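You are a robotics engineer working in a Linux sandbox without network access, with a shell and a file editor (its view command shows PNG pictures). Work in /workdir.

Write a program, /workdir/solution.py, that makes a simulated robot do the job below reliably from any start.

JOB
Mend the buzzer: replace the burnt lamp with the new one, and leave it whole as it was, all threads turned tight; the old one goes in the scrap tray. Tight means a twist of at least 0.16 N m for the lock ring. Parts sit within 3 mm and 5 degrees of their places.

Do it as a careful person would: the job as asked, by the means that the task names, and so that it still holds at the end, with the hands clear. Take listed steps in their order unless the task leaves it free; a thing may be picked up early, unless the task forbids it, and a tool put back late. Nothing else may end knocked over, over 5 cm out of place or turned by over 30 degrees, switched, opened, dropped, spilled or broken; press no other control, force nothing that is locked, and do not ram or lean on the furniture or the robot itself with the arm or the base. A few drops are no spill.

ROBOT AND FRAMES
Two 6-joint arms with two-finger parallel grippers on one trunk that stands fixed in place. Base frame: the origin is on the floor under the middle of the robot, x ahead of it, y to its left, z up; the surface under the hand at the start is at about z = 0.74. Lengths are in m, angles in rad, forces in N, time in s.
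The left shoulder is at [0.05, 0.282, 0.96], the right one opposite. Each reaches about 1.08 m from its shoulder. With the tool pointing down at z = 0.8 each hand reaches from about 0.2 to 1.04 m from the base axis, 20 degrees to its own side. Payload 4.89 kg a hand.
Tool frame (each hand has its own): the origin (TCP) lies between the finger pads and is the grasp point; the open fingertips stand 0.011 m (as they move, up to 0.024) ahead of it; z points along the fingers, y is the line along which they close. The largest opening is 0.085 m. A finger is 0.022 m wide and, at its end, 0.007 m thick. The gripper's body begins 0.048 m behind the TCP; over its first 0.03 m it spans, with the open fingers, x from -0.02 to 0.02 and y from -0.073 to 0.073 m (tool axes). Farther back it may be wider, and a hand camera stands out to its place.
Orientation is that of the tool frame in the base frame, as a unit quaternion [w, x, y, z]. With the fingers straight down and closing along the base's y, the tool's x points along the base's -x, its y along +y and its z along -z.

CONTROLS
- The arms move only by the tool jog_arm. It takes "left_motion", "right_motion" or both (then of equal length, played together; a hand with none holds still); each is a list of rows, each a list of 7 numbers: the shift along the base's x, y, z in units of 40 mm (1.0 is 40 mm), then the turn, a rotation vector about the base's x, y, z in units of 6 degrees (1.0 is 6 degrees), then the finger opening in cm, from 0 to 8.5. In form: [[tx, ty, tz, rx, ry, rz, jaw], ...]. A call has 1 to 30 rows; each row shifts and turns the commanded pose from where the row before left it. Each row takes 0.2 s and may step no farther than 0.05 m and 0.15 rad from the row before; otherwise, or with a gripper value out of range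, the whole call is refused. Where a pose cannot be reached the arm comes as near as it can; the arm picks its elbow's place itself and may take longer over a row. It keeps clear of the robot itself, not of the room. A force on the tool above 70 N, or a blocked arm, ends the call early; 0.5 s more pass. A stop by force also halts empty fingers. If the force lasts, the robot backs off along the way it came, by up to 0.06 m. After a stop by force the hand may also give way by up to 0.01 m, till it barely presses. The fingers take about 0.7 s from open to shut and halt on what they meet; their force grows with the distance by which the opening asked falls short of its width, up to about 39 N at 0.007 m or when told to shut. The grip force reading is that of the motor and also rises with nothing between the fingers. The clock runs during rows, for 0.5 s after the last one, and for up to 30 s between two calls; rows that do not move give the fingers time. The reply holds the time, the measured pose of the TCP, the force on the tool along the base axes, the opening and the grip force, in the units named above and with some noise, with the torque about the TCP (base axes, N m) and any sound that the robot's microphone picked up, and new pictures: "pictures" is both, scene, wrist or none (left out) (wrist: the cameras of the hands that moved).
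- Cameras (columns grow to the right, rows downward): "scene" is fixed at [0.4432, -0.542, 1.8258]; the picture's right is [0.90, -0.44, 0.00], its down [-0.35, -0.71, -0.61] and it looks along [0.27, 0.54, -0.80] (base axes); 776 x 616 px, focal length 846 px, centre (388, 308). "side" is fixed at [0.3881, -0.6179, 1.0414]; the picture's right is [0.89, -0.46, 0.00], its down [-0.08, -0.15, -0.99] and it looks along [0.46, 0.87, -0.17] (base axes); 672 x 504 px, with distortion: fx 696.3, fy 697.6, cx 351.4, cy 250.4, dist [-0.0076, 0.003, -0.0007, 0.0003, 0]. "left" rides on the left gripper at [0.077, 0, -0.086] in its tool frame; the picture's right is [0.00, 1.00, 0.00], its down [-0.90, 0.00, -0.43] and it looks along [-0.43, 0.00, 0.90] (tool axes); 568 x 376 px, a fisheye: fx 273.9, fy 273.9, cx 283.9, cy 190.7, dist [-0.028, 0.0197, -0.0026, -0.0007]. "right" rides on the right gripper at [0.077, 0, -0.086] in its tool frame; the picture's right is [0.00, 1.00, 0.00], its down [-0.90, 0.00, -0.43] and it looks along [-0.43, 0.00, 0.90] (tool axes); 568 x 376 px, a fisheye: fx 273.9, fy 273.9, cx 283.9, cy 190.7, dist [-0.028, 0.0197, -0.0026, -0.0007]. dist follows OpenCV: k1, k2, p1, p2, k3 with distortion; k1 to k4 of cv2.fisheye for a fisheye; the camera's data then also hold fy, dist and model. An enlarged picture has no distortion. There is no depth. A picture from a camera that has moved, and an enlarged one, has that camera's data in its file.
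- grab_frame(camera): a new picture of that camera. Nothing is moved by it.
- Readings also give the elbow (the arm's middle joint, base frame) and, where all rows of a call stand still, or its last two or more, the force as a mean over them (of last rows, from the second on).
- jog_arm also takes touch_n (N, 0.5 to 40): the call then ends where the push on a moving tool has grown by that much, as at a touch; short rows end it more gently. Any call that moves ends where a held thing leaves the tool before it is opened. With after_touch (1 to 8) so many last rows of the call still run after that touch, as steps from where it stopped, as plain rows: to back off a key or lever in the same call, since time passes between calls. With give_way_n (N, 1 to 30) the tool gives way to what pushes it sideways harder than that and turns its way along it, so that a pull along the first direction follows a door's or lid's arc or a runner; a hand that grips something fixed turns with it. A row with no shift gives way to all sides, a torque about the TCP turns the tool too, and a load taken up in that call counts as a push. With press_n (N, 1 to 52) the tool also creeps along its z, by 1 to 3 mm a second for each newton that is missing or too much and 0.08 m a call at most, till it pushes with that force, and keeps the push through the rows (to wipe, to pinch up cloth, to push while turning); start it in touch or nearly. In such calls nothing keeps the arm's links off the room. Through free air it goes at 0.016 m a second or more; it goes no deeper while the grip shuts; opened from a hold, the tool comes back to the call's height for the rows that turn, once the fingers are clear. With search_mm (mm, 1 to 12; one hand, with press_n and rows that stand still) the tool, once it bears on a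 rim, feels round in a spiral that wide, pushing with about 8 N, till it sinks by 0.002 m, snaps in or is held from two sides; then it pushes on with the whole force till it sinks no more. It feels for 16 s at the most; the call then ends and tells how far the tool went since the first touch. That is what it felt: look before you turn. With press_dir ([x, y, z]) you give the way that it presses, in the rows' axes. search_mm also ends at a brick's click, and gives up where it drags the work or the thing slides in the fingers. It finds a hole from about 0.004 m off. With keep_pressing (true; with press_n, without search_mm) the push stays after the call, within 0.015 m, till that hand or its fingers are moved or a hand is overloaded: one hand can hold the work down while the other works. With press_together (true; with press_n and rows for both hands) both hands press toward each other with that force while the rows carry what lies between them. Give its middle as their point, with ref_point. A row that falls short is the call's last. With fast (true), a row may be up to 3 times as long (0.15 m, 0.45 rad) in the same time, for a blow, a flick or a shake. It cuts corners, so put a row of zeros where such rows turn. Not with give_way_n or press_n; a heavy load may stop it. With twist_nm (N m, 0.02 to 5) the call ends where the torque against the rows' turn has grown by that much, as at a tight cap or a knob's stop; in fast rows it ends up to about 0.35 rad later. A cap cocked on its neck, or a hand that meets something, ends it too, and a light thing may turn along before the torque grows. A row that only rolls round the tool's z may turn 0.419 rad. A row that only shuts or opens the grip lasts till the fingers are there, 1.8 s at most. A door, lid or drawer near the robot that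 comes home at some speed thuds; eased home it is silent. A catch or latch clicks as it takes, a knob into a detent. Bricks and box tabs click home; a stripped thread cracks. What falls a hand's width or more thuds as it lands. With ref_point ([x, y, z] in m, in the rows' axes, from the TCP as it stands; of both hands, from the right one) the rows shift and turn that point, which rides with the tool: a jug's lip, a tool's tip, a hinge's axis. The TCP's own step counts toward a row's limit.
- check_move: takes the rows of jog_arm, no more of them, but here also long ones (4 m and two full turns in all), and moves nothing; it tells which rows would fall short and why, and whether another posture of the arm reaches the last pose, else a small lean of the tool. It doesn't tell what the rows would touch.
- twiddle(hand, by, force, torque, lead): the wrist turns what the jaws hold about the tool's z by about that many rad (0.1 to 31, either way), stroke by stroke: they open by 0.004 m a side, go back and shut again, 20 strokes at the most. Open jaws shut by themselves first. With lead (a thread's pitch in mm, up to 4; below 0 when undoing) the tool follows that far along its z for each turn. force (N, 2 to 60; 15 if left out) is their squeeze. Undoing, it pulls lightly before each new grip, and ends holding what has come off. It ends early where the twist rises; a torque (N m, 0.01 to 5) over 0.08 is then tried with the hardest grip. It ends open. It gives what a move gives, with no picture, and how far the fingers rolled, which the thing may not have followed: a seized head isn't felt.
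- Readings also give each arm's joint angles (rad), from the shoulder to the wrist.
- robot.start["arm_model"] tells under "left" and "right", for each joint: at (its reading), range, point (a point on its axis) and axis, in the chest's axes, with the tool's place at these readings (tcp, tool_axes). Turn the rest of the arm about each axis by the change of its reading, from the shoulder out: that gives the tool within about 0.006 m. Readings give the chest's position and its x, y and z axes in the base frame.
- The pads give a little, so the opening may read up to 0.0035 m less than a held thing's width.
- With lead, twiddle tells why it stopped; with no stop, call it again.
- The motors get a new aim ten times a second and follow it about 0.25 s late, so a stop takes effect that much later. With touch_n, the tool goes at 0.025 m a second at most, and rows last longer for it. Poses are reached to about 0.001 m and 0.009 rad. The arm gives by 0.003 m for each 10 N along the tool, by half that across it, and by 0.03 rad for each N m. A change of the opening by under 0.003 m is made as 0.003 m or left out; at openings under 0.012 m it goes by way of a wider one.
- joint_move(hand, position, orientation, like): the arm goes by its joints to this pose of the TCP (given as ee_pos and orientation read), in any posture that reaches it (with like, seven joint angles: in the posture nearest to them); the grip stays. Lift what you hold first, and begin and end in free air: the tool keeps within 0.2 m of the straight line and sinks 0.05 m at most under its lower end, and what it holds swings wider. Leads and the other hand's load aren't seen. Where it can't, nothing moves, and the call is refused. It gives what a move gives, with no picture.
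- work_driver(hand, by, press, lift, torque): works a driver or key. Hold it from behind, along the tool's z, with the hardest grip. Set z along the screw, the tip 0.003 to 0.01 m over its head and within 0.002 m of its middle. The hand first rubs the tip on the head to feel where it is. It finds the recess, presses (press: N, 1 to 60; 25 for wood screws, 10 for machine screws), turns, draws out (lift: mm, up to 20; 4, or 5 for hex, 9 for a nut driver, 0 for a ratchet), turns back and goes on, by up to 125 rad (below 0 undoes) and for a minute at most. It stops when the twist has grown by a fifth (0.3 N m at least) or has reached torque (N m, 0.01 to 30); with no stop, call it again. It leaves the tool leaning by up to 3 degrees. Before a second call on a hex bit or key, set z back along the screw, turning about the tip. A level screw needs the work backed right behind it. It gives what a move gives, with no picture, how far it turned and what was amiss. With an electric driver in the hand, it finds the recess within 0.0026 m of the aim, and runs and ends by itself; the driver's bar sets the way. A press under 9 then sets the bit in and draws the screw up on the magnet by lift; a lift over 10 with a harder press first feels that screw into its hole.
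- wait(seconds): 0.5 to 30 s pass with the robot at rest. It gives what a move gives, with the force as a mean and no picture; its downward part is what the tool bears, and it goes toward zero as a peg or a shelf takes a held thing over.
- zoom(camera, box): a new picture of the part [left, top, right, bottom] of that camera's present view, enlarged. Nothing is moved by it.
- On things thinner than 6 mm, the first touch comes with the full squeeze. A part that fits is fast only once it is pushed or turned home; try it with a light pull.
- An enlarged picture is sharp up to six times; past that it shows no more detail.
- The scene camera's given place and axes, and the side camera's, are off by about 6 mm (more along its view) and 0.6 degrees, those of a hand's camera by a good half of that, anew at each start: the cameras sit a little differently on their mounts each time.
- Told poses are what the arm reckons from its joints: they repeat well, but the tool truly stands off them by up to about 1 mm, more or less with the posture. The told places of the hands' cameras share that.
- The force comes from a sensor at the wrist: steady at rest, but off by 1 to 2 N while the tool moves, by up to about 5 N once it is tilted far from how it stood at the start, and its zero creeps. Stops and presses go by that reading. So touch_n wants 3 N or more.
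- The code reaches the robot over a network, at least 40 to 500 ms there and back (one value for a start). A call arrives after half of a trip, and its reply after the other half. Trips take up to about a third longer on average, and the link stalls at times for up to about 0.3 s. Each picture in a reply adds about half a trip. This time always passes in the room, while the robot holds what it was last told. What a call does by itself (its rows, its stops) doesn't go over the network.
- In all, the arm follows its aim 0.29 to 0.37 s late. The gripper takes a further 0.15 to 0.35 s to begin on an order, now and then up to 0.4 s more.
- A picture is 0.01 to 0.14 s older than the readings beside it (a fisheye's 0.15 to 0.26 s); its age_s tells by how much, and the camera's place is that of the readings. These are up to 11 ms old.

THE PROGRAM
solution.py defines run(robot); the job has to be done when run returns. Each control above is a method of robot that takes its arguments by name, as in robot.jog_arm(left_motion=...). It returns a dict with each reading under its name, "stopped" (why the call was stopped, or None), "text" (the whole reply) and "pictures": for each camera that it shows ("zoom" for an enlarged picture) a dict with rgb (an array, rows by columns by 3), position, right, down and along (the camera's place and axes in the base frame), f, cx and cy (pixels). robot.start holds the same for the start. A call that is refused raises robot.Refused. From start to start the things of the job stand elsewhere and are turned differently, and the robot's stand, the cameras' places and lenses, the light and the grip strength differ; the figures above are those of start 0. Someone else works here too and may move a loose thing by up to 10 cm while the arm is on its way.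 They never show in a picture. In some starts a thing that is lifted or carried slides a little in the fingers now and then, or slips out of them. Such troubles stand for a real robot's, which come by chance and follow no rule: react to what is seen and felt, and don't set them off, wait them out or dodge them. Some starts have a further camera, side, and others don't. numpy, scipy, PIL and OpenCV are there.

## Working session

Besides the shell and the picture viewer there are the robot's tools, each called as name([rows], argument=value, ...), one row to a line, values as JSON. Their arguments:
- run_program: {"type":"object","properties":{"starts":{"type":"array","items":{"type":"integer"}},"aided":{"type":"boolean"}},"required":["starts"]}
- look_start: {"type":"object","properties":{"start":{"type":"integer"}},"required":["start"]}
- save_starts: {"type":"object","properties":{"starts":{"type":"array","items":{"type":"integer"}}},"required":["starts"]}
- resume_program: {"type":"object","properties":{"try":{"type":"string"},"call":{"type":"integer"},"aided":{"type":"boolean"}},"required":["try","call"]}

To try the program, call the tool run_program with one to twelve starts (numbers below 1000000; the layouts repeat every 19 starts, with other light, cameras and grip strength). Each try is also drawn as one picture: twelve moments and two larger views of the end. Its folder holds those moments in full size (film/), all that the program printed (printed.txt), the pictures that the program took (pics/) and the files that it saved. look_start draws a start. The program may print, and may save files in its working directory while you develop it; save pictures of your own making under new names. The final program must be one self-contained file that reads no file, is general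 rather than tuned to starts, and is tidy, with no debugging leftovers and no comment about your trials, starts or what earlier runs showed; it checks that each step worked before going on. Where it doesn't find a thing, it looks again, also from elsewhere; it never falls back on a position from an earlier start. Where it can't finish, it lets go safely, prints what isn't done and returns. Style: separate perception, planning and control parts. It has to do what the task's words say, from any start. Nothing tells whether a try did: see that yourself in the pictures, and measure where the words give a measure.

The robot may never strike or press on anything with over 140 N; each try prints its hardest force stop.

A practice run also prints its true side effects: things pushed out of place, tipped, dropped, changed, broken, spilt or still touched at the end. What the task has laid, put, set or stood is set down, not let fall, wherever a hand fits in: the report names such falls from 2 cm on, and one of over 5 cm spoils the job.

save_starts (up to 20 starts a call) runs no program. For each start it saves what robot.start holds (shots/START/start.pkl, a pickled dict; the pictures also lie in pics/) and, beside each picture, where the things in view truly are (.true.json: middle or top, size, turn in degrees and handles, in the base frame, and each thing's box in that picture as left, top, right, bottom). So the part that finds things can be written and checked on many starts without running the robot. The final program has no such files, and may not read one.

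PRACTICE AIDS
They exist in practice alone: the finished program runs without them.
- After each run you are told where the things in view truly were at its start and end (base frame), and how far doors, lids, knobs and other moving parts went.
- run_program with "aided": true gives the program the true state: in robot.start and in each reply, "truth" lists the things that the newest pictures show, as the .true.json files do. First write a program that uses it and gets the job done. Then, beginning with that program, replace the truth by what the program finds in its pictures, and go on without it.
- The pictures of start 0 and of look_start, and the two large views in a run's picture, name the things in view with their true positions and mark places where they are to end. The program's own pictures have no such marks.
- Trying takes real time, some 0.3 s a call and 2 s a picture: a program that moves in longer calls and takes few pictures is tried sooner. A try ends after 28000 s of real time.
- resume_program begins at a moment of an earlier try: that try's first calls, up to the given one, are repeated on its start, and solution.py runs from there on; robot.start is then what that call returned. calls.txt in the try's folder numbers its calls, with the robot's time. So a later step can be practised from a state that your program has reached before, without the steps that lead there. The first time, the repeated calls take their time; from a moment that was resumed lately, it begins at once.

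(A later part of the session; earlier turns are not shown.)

```bash
cd /workdir && cat src/e_job.py
```

```text
# =============================================================================
# The job
# =============================================================================

SURE, PLAIN = 0.3, 0.42     # the agreements from which a part counts as seen, and as seen beyond doubt
TOUCH = 4.0


class Workplace:
    """Both arms, what is known of the table, and getting about over it."""

    def __init__(self, robot):
        self.link = Link(robot)
        self.left, self.right = self.arms = Arm(self.link, "left"), Arm(self.link, "right")
        self.scene = Scene()

    def other(self, arm):
        return self.left if arm is self.right else self.right

    def nearest_first(self, place):
        return sorted(self.arms, key=lambda arm: length(place - shoulder(arm.side)))

    def try_travel(self, arm, goal, then=()):
        """Go to the goal if there is a way, and the poses that follow are in reach too."""
        boxes = self.scene.obstacles() + self.other(arm).boxes()
        poses = route(arm.pose, goal, arm.side, arm.opening, arm.load, boxes, self.scene.table)
        if poses is None or not arm.can_reach(poses + list(then)):
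            return False
        arm.move(*poses)
        return True

    def travel(self, arm, goal):
        if not self.try_travel(arm, goal):
            raise Setback(f"the {arm.name} hand has no way to where it is needed")

    def go_home(self, arm):
        goal = home(arm.side, self.scene.table)
        if length(arm.pose.p - goal.p) > 0.02:
            self.travel(arm, goal)

    def make_room(self, arm):
        self.go_home(self.other(arm))


class Eyes:
    """Moves the hands' cameras about and keeps the scene up to date."""

    CALIBRATION_VIEWS = ((0, 0, 0.26), (-75, 0, 0.21), (75, 0, 0.21), (130, 0, 0.24), (75, -30, 0.22), (-10, -25, 0.24))

    def __init__(self, place):
        self.place, self.scene = place, place.scene
        self.calibrated = False
        self.surveys = 0

    def screens(self, arm, but=None):
        """What may hide something from this arm's camera."""
        boxes = arm.boxes(camera=False) + self.place.other(arm).boxes() + self.scene.shapes(but)
        return boxes + [holder.load.part.box(holder.load.lie.moved(holder.pose))
                        for holder in self.place.arms if holder.load and holder.load.part is not but]

    def close_up(self, arm, target, radius, subject=None):
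        return arm.close_up(target, radius, self.screens(arm, subject))

    def look_round(self, target, radius, subject=None, count=2, arms=None):
        """Close-ups of a place from different sides; gives (arm, views)."""
        for arm in arms or self.place.nearest_first(target):
            self.place.make_room(arm)
            arm.set_jaw(FULL_OPENING)
            views = []
            for pose in viewpoints(arm.lens.mount, arm.side, target, self.scene.obstacles(subject), self.scene.table):
                eye = pose.world(arm.lens.mount.p)
                fresh = all(angle_between(eye - target, view.pose.p - target) > 25 * DEG for view in views)
                if fresh and len(views) < count and self.place.try_travel(arm, pose):
                    views.append(self.close_up(arm, target, radius, subject))
            if views:
                return arm, views
        return None, []

    # ---- the whole table ----

    def take_stock(self):
        """Find the things on the table, and every part whose place is not known."""
        if not self.calibrated:
            self.survey()
            self.calibrate()
        chart = self.survey()
        if self.scene.tray is None:
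            raise Setback("the scrap tray is not to be seen")
        self.find_base()
        strays = chart.find_strays(self.scene.obstacles())
        for part in PARTS:
            if part not in self.scene.fitted and part not in self.scene.lies:
                self.search(part, strays)

    def doubt(self):
        """Forget all that may have been seen wrongly."""
        self.calibrated = False
        for part, lie in list(self.scene.lies.items()):
            self.scene.note_lost(part, lie.middle)

    def survey(self):
        """Look down on the table from four places, which differ from one survey to the next."""
        ahead, aside = ((0, 0), (0.02, 0.03), (-0.04, 0.08), (0.03, -0.04))[self.surveys % 4]
        self.surveys += 1
        views = []
        for x in (0.58, 0.80):
            for arm in sorted(self.place.arms, key=lambda arm: arm.side * arm.pose.p[1]):
                arm.set_jaw(FULL_OPENING)
                station = np.array([x + ahead, arm.side * (0.2 + aside), self.scene.table + 0.31])
                self.place.travel(arm, Pose(station, DOWN))
            for arm in self.place.arms:
                hands = arm.boxes(camera=False) + self.place.other(arm).boxes()
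                views.append(arm.picture([box.padded(0.004) for box in hands]))
        chart = Chart(views, self.scene.table)
        self.scene.base = lay_out(chart, self.scene)
        if self.scene.base is None:
            raise Setback("the buzzer is not to be seen")
        return chart

    def calibrate(self):
        """Work out how each camera sits and tints, and the table's height, from the base and its screws."""
        heights = []
        for arm in self.place.arms:
            self.place.make_room(arm)
            sightings, rough = [], self.scene.base
            for yaw, pitch, distance in self.CALIBRATION_VIEWS:
                pose = viewpoint(arm.lens.mount, rough.p, -arm.side * yaw * DEG, pitch * DEG, distance)
                if self.place.try_travel(arm, pose):
                    view = self.close_up(arm, rough.p, 0.1)
                    sightings.append((view, find_screws(view, rough, 0.03)))
            if sum(len(screws) > 2 for _, screws in sightings) < 4:
                raise Setback("the base's screws are not to be seen")
            base, correction, misfit = fit_base(sightings, rough, arm.lens.correction, calibrate=True)
            if misfit > 4:
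                raise Setback("the pictures of the base do not agree")
            arm.lens.correction, self.scene.base = correction, base
            arm.lens.gains = arm.lens.gains * colour_gains([view for view, _ in sightings], base)
            heights.append(base.p[2])
        self.scene.table = np.mean(heights) - BASE_SIZE[2]
        self.calibrated = True

    # ---- the base and the tray ----

    def place_base(self, arm, views, doubt):
        sightings = [(view, find_screws(view, self.scene.base, doubt)) for view in views]
        if any(screws for _, screws in sightings):
            base, _, misfit = fit_base(sightings, self.scene.base, arm.lens.correction, calibrate=False)
            if misfit < 6:
                self.scene.base = base
                return
        raise Setback("the buzzer is not where it was")

    def find_base(self, arms=None):
        self.place_base(*self.look_round(self.scene.base.p, 0.1, count=1, arms=arms), doubt=0.03)

    def check_base(self, arm):
        """Take the base's place anew from where the hand stands."""
        self.place_base(arm, [self.close_up(arm, self.scene.base.p, 0.1)], doubt=0.015)

    def check_tray(self, arm):
        if tray_share(arm.picture(self.screens(arm)), self.scene.tray) < 0.8:
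            raise Setback("the scrap tray is not where it was")

    # ---- the parts ----

    def search(self, part, strays):
        """Look at the likely places for a missing part, the nearest first, until it is plainly seen."""
        scene = self.scene
        last = scene.lost.get(part, scene.base.p)
        corners = scene.base.world([(x, y, 0) for x in (0.04, -0.04) for y in (0.05, -0.05)])
        usual = 1.4 * part.radius * max(part.height, 1.4 * part.radius)
        places = ([(stray, 0.03, 0.2 * abs(np.log(area / usual))) for stray, area in strays]
                  + [(spot, 0.05, 0.4) for spot in (scene.base.p + UP * NECK_HEIGHT, *corners)]
                  + [(pose.p, 0.07, 0.4) for pose in (scene.tray, scene.holder and scene.holder.pose) if pose])
        score, lie = 0, None
        for spot, reach, _ in sorted(places, key=lambda place: length((place[0] - last)[:2]) + place[2]):
            _, views = self.look_round(spot + UP * 0.01, reach + part.radius + 0.01, part)
            if views:
                score, lie = max((score, lie), match_loose(part, views, spot, reach, scene), key=lambda found: found[0])
            if score > PLAIN:
                break
        if score < SURE:
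            raise Setback(f"the {part.name} is not to be found")
        if scene.on_seat(part, lie):
            scene.note_fitted(part)
        else:
            scene.note(part, lie)

    def check_fitted(self, arm, part):
        seat = self.scene.seated(part, proud=True)
        score, lie = match_near(part, [self.close_up(arm, seat.middle, 0.045, part)], seat, 0.004)
        if score < SURE or not self.scene.on_seat(part, lie):
            self.scene.note_lost(part, seat.middle)
            raise Setback(f"the {part.name} is not on its seat")

    def check_loose(self, arm, part):
        """Take a loose part's place anew from where the hand stands."""
        believed = self.scene.lies[part]
        view = self.close_up(arm, believed.middle, part.radius + 0.028, part)
        score, lie = match_near(part, [view], believed, 0.01)
        if score < SURE:
            self.scene.note_lost(part, believed.middle)
            raise Setback(f"the {part.name} is not where it was")
        self.scene.note(part, lie)
        return lie

    def check_held(self, arm):
        """See whether the part has slid in the fingers, and allow for it."""
        part, believed = arm.load.part, arm.load.lie.moved(arm.pose)
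        view = self.close_up(arm, believed.middle, part.radius + 0.02, part)
        score, lie = match_held(part, [view], believed, arm.pose)
        if score < SURE:
            raise Setback(f"the {part.name} is not to be seen in the fingers")
        if length(lie.middle - believed.middle) > 0.003 or angle_between(lie.axis, believed.axis) > 5 * DEG:
            arm.load = held(part, lie, arm.pose, arm.load.width)


class Hands:
    """Taking, laying down and holding fast."""

    def __init__(self, place, eyes):
        self.place, self.eyes, self.scene = place, eyes, place.scene

    def take(self, part, arms, for_fitting):
        """Pick a loose part up; gives the arm and its grip."""
        lie = self.scene.lies[part]
        options = [(grip.cost + rank, arm, grip) for rank, arm in enumerate(arms)
                   for grip in grips(part, lie, arm.side, self.scene, for_fitting)[:12]]
        for _, arm, grip in sorted(options, key=lambda option: option[0]):
            self.place.make_room(arm)
            arm.set_jaw(grip.opening)
            if self.place.try_travel(arm, grip.pose.shifted(UP * HOVER), then=[grip.pose]):
                break
        else:
            self.scene.note_lost(part, lie.middle)
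            raise Setback(f"no hand can get at the {part.name}")
        seen = self.eyes.check_loose(arm, part)
        grip = follow(grip, lie, seen)
        arm.move(grip.pose.shifted(UP * HOVER), within=0.001)
        touched = arm.feel(grip.pose.shifted(-UP * 0.004 * grip.floored), TOUCH)
        high = arm.pose.p[2] - grip.pose.p[2]
        if touched and high < 0.003:
            arm.withdraw(UP * 0.001)
        if high > 0.003 or not arm.grip(grip.width):
            self.scene.note_lost(part, seen.middle)
            raise Setback(f"the fingers missed the {part.name}")
        self.pick_up(arm, held(part, seen, arm.pose, grip.width), 0.015)
        return arm, grip

    def pick_up(self, arm, load, rise):
        self.scene.forget(load.part)
        arm.load = load
        arm.withdraw(UP * rise)

    def take_for_fitting(self, part, arms):
        """Take a part, laying it down and gripping anew until it is held the right way up."""
        for _ in range(4):
            arm, grip = self.take(part, arms, for_fitting=True)
            if grip.stage == 0:
                return arm
            self.lay_down(arm, table_placings(arm.load, arm.side, self.scene, arm.pose.p, grip.stage))
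        raise Setback(f"the {part.name} could not be turned the right way up")

    def park(self, arm):
        self.lay_down(arm, table_placings(arm.load, arm.side, self.scene, arm.pose.p))

    def lay_down(self, arm, poses, last_look=None):
        """Set the held part down at the first of the poses that turns out to be free."""
        for pose in islice(poses, 12):
            if not self.place.try_travel(arm, pose.shifted(UP * CARRY_HEIGHT), then=[pose]):
                continue
            if last_look:
                last_look(arm)
            if arm.feel(pose.shifted(-UP * 0.012), TOUCH) and arm.pose.p[2] < pose.p[2] + 0.009:
                break
            arm.withdraw(UP * 0.01)
        else:
            raise Setback(f"there is no place to lay the {arm.load.part.name}")
        part, lie = arm.load.part, settled(arm.load, arm.pose, self.scene)
        arm.release(arm.load.released)
        self.scene.note(part, lie)
        arm.withdraw(UP * HOVER)
        self.eyes.check_loose(arm, part)

    @staticmethod
    def lower(arm, pose):
        """Lower a part until it rests at the pose, pushing a little where a chamfer has to guide it."""
        if not arm.feel(pose.shifted(-UP * 0.005), TOUCH):
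            return False
        for _ in range(3):
            height = arm.pose.p[2]
            if height < pose.p[2] + 0.003:
                return True
            arm.feel(pose.shifted(-UP * 0.005), 10)
            if arm.pose.p[2] > height - 0.0005:
                break
        return arm.pose.p[2] < pose.p[2] + 0.003

    def brace(self, arm, at_neck, force):
        """Hold the base down."""
        pose = brace_pose(self.scene.base, arm.side, at_neck)
        arm.set_jaw(0.0)
        self.place.travel(arm, pose.shifted(UP * 0.015 - pose.R[:, 2] * 0.07))
        hindered = arm.feel(pose.shifted(UP * 0.008), 6)
        if hindered or not arm.feel(pose.shifted(-UP * 0.005), 5) or arm.pose.p[2] > pose.p[2] + 0.004:
            raise Setback("the bracing hand did not come to rest on the base")
        arm.press_down(force, keep_pressing=True)

    @staticmethod
    def back_out(arm):
        arm.withdraw(UP * 0.015 - arm.pose.R[:, 2] * 0.06)

    def free(self, arm):
        """Open the fingers, first lowering whatever is between them until it rests, and come away."""
        if arm.load:
            self.scene.note_lost(arm.load.part, arm.pose.p)
            arm.load = None
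        if arm.is_gripping:
            arm.feel(arm.pose.shifted(UP * (self.scene.table - arm.pose.p[2])), TOUCH)
            arm.release(arm.opening + 0.012)
        if arm.pose.p[2] < self.scene.table + 0.12:
            self.back_out(arm)

    def let_go(self):
        """Come away from the work, and lay down whatever is held."""
        for arm in sorted(self.place.arms, key=lambda arm: not arm.is_gripping):
            if arm.load:
                arm.withdraw(UP * 0.005)
            else:
                self.free(arm)
        for arm in self.place.arms:
            if arm.load:
                try:
                    self.place.make_room(arm)
                    self.park(arm)
                finally:
                    self.free(arm)


class Repair:
    """The steps of the job. What has been done is read from the scene, so each can be tried again."""

    STROKE = 135 * DEG
    RING_GRIP = 0.009       # height of the fingertips over the base's top while they turn the ring
    RING_OPENING = 0.074
    TIGHT = 0.32            # N m, safely over the 0.16 that is asked for

    def __init__(self, robot):
        self.place = Workplace(robot)
        self.scene = self.place.scene
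        self.eyes = Eyes(self.place)
        self.hands = Hands(self.place, self.eyes)
        self.lamp_is_home = self.ring_is_tight = self.checked = False

    def steps_left(self):
        fitted, old = self.scene.fitted, self.scene.lies.get(OLD_LAMP)
        opening = not self.lamp_is_home
        steps = [(self.scene.fallen_on_base(), "clear the buzzer of a fallen part", self.clear_base),
                 (opening and RING in fitted, "take the lock ring off", self.take_off_ring),
                 (opening and DOME in fitted, "take the dome off", self.take_off_dome),
                 (not (old and self.scene.in_tray(old.middle)), "put the burnt lamp in the tray", self.scrap_lamp),
                 (NEW_LAMP not in fitted, "put the new lamp in", self.insert_lamp),
                 (opening, "press the new lamp home", self.press_lamp_home),
                 (opening or DOME not in fitted, "put the dome on", self.put_on_dome),
                 (opening or RING not in fitted, "put the lock ring on", self.put_on_ring),
                 (not self.ring_is_tight, "turn the lock ring tight", self.screw_ring_down),
                 (not self.checked, "check the work and clear the hands", self.check_work)]
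        return [(name, step) for needed, name, step in steps if needed]

    def stand_over_neck(self, arm, opening, yaw=0.0):
        """Bring the open hand over the buzzer and take its place anew."""
        self.place.make_room(arm)
        arm.set_jaw(opening)
        self.place.travel(arm, upright_pose(self.scene.base, 0.075, opening, yaw))
        self.eyes.check_base(arm)
        arm.move(upright_pose(self.scene.base, 0.075, opening, yaw), within=0.001)

    # ---- the ring ----

    def stroke_ends(self, arm):
        """The yaws between which a hand turns with its camera away from the other, clockwise end first."""
        return sorted([0.0, -arm.side * self.STROKE])

    def ring_pose(self, yaw):
        return upright_pose(self.scene.base, self.RING_GRIP, RING.width, yaw)

    def reach_for_ring(self, arm):
        """Brace the base with the other hand and bring the open fingers down beside the ring."""
        self.stand_over_neck(arm, self.RING_OPENING)
        self.hands.brace(self.place.other(arm), at_neck=False, force=20)
        if arm.feel(self.ring_pose(0.0), 5):
            raise Setback("the fingers met something beside the lock ring")

    def grip_ring(self, arm, yaw, opening):
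        arm.set_jaw(self.RING_OPENING)
        arm.move(self.ring_pose(yaw), within=0.001)
        if not arm.grip(RING.width, opening):
            self.scene.note_lost(RING, self.scene.base.p)
            raise Setback("the lock ring is not on the neck")

    def take_off_ring(self):
        arm = self.place.right
        self.ring_is_tight = False
        self.reach_for_ring(arm)
        for stroke in range(16):
            self.grip_ring(arm, self.stroke_ends(arm)[0], 0.0)
            arm.screw(self.STROKE, 0.3 if stroke else 0.1)
            gripped = arm.pose
            if not arm.feel(gripped.shifted(UP * 0.007), TOUCH):
                break
        else:
            raise Setback("the lock ring does not come off")
        self.scene.forget(RING)
        arm.load = held(RING, self.scene.seated(RING, proud=True), gripped, RING.width)
        self.hands.back_out(self.place.other(arm))
        self.place.make_room(arm)
        self.hands.park(arm)

    def put_on_ring(self):
        self.set_on_neck(self.hands.take_for_fitting(RING, [self.place.right, self.place.left]))

    def screw_ring_down(self):
        arm = self.place.right
        self.reach_for_ring(arm)
        last, first = self.stroke_ends(arm)
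        for _ in range(14):
            self.grip_ring(arm, first, RING.width - 0.004)
            if arm.screw(last - first, 0.14, twist_nm=0.1) and self.takes_torque(arm):
                break
        else:
            self.refit_ring("the lock ring does not take the thread")
        arm.set_jaw(self.RING_OPENING)
        self.hands.back_out(self.place.other(arm))
        if self.ring_height(arm) > RING.seat + RING.height + 0.002:
            self.refit_ring("the lock ring is tight before it is down")
        self.ring_is_tight = True

    def takes_torque(self, arm):
        """Turn the ring on by small steps in a firm grip; tells whether it came to bear the tight torque."""
        arm.set_jaw(self.RING_OPENING)
        idle, twists = arm.twist, []
        self.grip_ring(arm, -arm.side * 90 * DEG, 0.0)
        for _ in range(30):
            arm.screw(-1.2 * DEG, 0.6 * DEG)
            twists.append(arm.twist - idle)
            if sum(twists[-3:]) / 3 > self.TIGHT:   # a firm grip makes single readings chatter
                return True
        return False

    def ring_height(self, arm):
        """Feel how high the ring's top stands over the base's top."""
        opening, top = DOME.width + 0.006, RING.seat + RING.height
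        arm.move(self.ring_pose(0.0), upright_pose(self.scene.base, top + 0.012, opening), within=0.001)
        arm.set_jaw(opening)
        arm.feel(upright_pose(self.scene.base, top - 0.004, opening), TOUCH)
        height = arm.pose.p[2] - fingertip(opening) - self.scene.base.p[2]
        arm.withdraw(UP * HOVER)
        return height

    def refit_ring(self, reason):
        self.hands.let_go()
        self.take_off_ring()
        raise Setback(reason)

    # ---- the dome ----

    def take_off_dome(self):
        arm, lie = self.place.right, self.scene.seated(DOME)
        self.stand_over_neck(arm, DOME.width + 2 * DOME.gap)
        height = DOME.seat + DOME.height / 2 + DOME.holds[0].height - DOME.depth
        if arm.feel(upright_pose(self.scene.base, height, DOME.width), TOUCH) or not arm.grip(DOME.width):
            self.scene.note_lost(DOME, lie.middle)
            raise Setback("the fingers missed the dome")
        self.hands.pick_up(arm, held(DOME, self.scene.seated(DOME), arm.pose, DOME.width), 0.015)
        self.hands.park(arm)

    def put_on_dome(self):
        self.set_on_neck(self.hands.take_for_fitting(DOME, [self.place.right, self.place.left]))

    # ---- the lamps ----

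    def scrap_lamp(self):
        arms = self.place.nearest_first(self.scene.tray.p)
        if OLD_LAMP in self.scene.fitted:
            arm = self.pull_lamp(arms[0])
        else:
            arm, _ = self.hands.take(OLD_LAMP, arms, for_fitting=False)
        self.hands.lay_down(arm, tray_placings(arm.load, arm.side, self.scene), last_look=self.eyes.check_tray)

    def pull_lamp(self, arm):
        """Draw the burnt lamp out of its socket while the other hand holds the base down."""
        bracer = self.place.other(arm)
        self.stand_over_neck(arm, OLD_LAMP.width + 2 * OLD_LAMP.gap)
        self.eyes.check_fitted(arm, OLD_LAMP)
        lie = self.scene.seated(OLD_LAMP)
        pose = pulling_pose(lie, brace_pose(self.scene.base, bracer.side, True).R[:, 2])
        self.place.travel(arm, pose.shifted(-pose.R[:, 2] * 0.11))
        self.hands.brace(bracer, at_neck=True, force=45)
        if arm.feel(pose, 6) or not arm.grip(OLD_LAMP.width):
            raise Setback("the fingers missed the burnt lamp")
        load = held(OLD_LAMP, lie, arm.pose, OLD_LAMP.width)
        idle = arm.push
        arm.feel(arm.pose.shifted(UP * 0.026), 40)
        if arm.pose.p[2] < pose.p[2] + 0.014 or arm.push < idle - 8:
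            arm.feel(pose, 40)
            raise Setback("the burnt lamp does not come out")
        self.scene.forget(OLD_LAMP)
        arm.load = load
        self.hands.back_out(bracer)
        self.place.make_room(arm)
        return arm

    def insert_lamp(self):
        self.lamp_is_home, self.place.link.heard = False, ""
        arms = self.place.nearest_first(self.scene.lies[NEW_LAMP].middle)
        self.set_on_neck(self.hands.take_for_fitting(NEW_LAMP, arms))

    def press_lamp_home(self):
        arm, top = self.place.right, NEW_LAMP.seat + NEW_LAMP.height
        self.stand_over_neck(arm, NEW_LAMP.width + 2 * NEW_LAMP.gap)
        self.eyes.check_fitted(arm, NEW_LAMP)
        arm.set_jaw(0.0)
        pose = upright_pose(self.scene.base, top, 0.0)
        if not arm.feel(pose.shifted(-UP * 0.003), TOUCH) or arm.pose.p[2] > pose.p[2] + 0.005:
            raise Setback("the new lamp is not in its socket")
        touched, upright = arm.pose, arm.slack_place
        for force in (14, 22, 30, 38, 46, 46):
            arm.press_down(force, aside=(upright - arm.slack_place) * [1, 1, 0])   # a slanting push would cock it
            if "snap" in self.place.link.heard:
                break
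        else:
            arm.withdraw(UP * 0.006)
            arm.feel(touched.shifted(-UP * 0.005), TOUCH)
            if arm.pose.p[2] > touched.p[2] - NEW_LAMP.proud:
                raise Setback("the new lamp does not go home")
        arm.withdraw(UP * 0.04)
        self.lamp_is_home = True

    # ---- for all parts ----

    def clear_base(self):
        part = self.scene.fallen_on_base()[0]
        arm, _ = self.hands.take(part, self.place.nearest_first(self.scene.lies[part].middle), for_fitting=False)
        self.hands.park(arm)

    def set_on_neck(self, arm):
        """Lower the held part onto its place and let go of it there."""
        scene, part = self.scene, arm.load.part

        def resting_pose():
            return fitting_pose(arm.load, scene.seated(part, proud=True), arm.side)

        rise = UP * (scene.summit() + TRAVEL_MARGIN + 0.003 - scene.base.p[2] - part.seat - part.proud)
        self.place.travel(arm, resting_pose().shifted(rise))
        if part is not NEW_LAMP:
            self.eyes.check_base(arm)
        for aside in (0 * X, 0 * X, Y, -Y, X, -X):
            self.eyes.check_held(arm)
            pose = resting_pose().shifted(aside * 0.0025)
            arm.move(pose.shifted(rise), within=0.001)
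            if self.hands.lower(arm, pose):
                break
            arm.withdraw(pose.p + rise - arm.pose.p)
        else:
            raise Setback(f"the {part.name} does not go down onto its place")
        arm.release(arm.load.released)
        scene.note_fitted(part)
        self.hands.back_out(arm)
        if part is DOME:
            self.eyes.check_fitted(arm, part)

    def check_work(self):
        arm = self.place.right
        self.stand_over_neck(arm, FULL_OPENING)
        self.eyes.check_fitted(arm, DOME)
        arm, views = self.eyes.look_round(self.scene.lies[OLD_LAMP].middle, 0.04, OLD_LAMP, count=1)
        self.eyes.check_tray(arm)
        self.eyes.check_loose(arm, OLD_LAMP)
        for arm in self.place.arms:
            self.place.go_home(arm)
        self.checked = True


MOST_SETBACKS = 12


def run(robot):
    repair, setbacks = Repair(robot), []
    while len(setbacks) < MOST_SETBACKS:
        try:
            repair.hands.let_go()
            repair.eyes.take_stock()
            while steps := repair.steps_left():
                name, step = steps[0]
                print(f"Step: {name}")
                step()
            print("The buzzer is mended.")
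            return
        except Setback as setback:
            print(f"Setback: {setback}")
            if isinstance(setback, Slip):
                repair.scene.note_lost(setback.part, setback.place)
            elif str(setback) in setbacks:
                repair.eyes.doubt()
            setbacks.append(str(setback))
    with suppress(Setback):
        repair.hands.let_go()
    for arm in repair.place.arms:
        with suppress(Setback):
            repair.place.go_home(arm)
    print("Not done: " + "; ".join(name for name, _ in repair.steps_left()))
```

```bash
cd /workdir && cat src/d_control.py
```

```text
# =============================================================================
# Control
# =============================================================================

class Slip(Setback):
    """A part has left the fingers."""

    def __init__(self, part, place):
        super().__init__(f"the {part.name} slipped out of the fingers")
        self.part, self.place = part, place


class Link:
    """The line to the robot, with its latest readings."""

    def __init__(self, robot):
        self.robot = robot
        self.readings = robot.start
        self.heard = ""     # the sounds since this was last cleared

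    def call(self, control, **arguments):
        try:
            reply = getattr(self.robot, control)(**arguments)
        except self.robot.Refused as refusal:
            raise Setback(f"{control} was refused: {refusal}") from None
        if "left_ee_pos" in reply:
            self.readings = reply
        self.heard += "".join(line for line in reply["text"].splitlines() if line.startswith("heard"))
        return reply


class Arm:
    """One arm with its gripper and its camera."""

    ROWS_PER_CALL = 30
    CREEP = 0.002       # shift per row where a touch is expected
    PAD_GIVE = 0.0035
    SIDE_GIVE = 0.00015     # per newton

    def __init__(self, link, name):
        self.link, self.name = link, name
        self.side = 1 if name == "left" else -1
        self.jaw = FULL_OPENING     # the opening last asked for
        self.load = None
        self.lens = Lens(link.robot.start["pictures"][name], self.pose)

    # ---- readings ----

    def reading(self, name):
        return np.array(self.link.readings[f"{self.name}_{name}"], float)

    @property
    def pose(self):
        w, x, y, z = self.reading("orientation")
        return Pose(self.reading("ee_pos"), Rotation.from_quat([x, y, z, w]).as_matrix())

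    @property
    def opening(self):
        return float(self.reading("gripper_width"))

    @property
    def is_gripping(self):
        return self.opening > 0.003 and float(self.reading("grasp_force")) > 8

    @property
    def yaw(self):
        """The hand's yaw, counted on past half a turn as the last joint does."""
        joints = self.reading("joint angles")
        return lean_and_yaw(self.pose.R, self.side * (joints[-1] - joints[0]))[1]

    @property
    def push(self):
        """The upward force on the hand."""
        return float(self.reading("force")[2])

    @property
    def slack_place(self):
        """Where the hand would stand if nothing pushed it sideways."""
        return self.pose.p - self.reading("force") * [1, 1, 0] * self.SIDE_GIVE

    @property
    def twist(self):
        """The torque on the hand about the upright."""
        return float(self.reading("torque")[2])

    def boxes(self, camera=True):
        return finger_boxes(self.pose, self.opening) + body_boxes(self.pose) + [camera_box(self.pose)] * camera

    def picture(self, screens):
        """The camera's whole view; screens are the bodies that may stand in it."""
        return self.lens.view(self.link.call("grab_frame", camera=self.name)["pictures"][self.name], screens)

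    def close_up(self, target, radius, screens):
        box = self.lens.window(self.pose, target, radius)
        return self.lens.view(self.link.call("zoom", camera=self.name, box=box)["pictures"]["zoom"], screens)

    # ---- rows ----

    def row(self, shift=(0, 0, 0), turn=(0, 0, 0)):
        return [*map(float, np.divide(shift, 0.04)), *map(float, np.divide(turn, 6 * DEG)), self.jaw * 100]

    def rows_through(self, poses, stride=0.03, swing=0.13, start=None):
        start = start or self.pose
        path = [start] + trace([start] + poses, self.side, stride, swing, self.yaw)
        return [self.row(b.p - a.p, rotation_vector(b.R @ a.R.T)) for a, b in zip(path, path[1:])]

    def play(self, rows, **options):
        """Run the rows; tells why they were stopped, or None."""
        for first in range(0, len(rows), self.ROWS_PER_CALL):
            motion = {f"{self.name}_motion": rows[first:first + self.ROWS_PER_CALL]}
            stopped = self.link.call("jog_arm", **motion, **options)["stopped"]
            if stopped and self.load:
                self.link.call("wait", seconds=1.0)
            self.check_load()
            if stopped:
                return stopped
        return None

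    def check_load(self):
        if self.load and abs(self.opening - self.load.width) > 0.009:
            part, self.load = self.load.part, None
            raise Slip(part, self.pose.p)

    def can_reach(self, poses):
        rows = self.rows_through(poses, stride=0.3, swing=0.6)[:self.ROWS_PER_CALL]
        reply = self.link.call("check_move", **{f"{self.name}_motion": rows})
        return f"{self.name} hand would fall short" not in reply

    # ---- moves ----

    def move(self, *poses, within=0.003):
        """Go through the poses and come to rest at the last."""
        stopped = self.play(self.rows_through(list(poses)) + [self.row()] * 2)
        if stopped:
            raise Setback(f"the {self.name} hand was stopped: {stopped}")
        for _ in range(2):
            if length(self.pose.p - poses[-1].p) < within:
                return
            self.play(self.rows_through([poses[-1]], stride=0.01) + [self.row()] * 2)
        if length(self.pose.p - poses[-1].p) > 0.006:
            raise Setback(f"the {self.name} hand fell short of its aim")

    def feel(self, goal, force):
        """Go slowly toward the goal, creeping at the end; tells whether something was touched."""
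        way = goal.p - self.pose.p
        near = goal.shifted(-unit(way) * min(length(way), 0.012))
        rows = (self.rows_through([near], stride=0.005, swing=0.02)
                + self.rows_through([goal], stride=self.CREEP, swing=0.02, start=near))
        return bool(self.play(rows + [self.row()], touch_n=force))

    def withdraw(self, shift):
        """Move off in a straight line; letting up on something may end the first try early."""
        goal = self.pose.shifted(shift)
        for _ in range(3):
            if not self.play(self.rows_through([goal], stride=0.01) + [self.row()] * 2):
                return
        raise Setback(f"the {self.name} hand could not move off")

    def press_down(self, force, aside=(0, 0, 0), **options):
        """Push down on what the hand touches, shifting aside as the push grows."""
        rows = [self.row(np.divide(aside, 4))] * 4 + [self.row()] * 4
        self.play(rows, press_n=force, press_dir=[0, 0, -1], **options)

    def screw(self, angle, swing, **options):
        """Turn the hand about the upright and follow the thread; tells why it stopped, or None."""
        count = int(np.ceil(abs(angle) / swing))
        step = self.row(UP * THREAD_PITCH * angle / (2 * np.pi * count), UP * angle / count)
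        return self.play([step] * count + [self.row()], **options)

    # ---- fingers ----

    def set_jaw(self, opening):
        if opening != self.jaw:
            self.jaw = opening
            self.play([self.row()] * 2)

    def grip(self, width, opening=0.0):
        """Close the fingers toward the opening; tells whether they met something this wide."""
        self.set_jaw(opening)
        return abs(self.opening - width) < self.PAD_GIVE and self.opening > opening + 0.0005

    def release(self, opening):
        self.load = None
        self.set_jaw(min(opening, FULL_OPENING))
```

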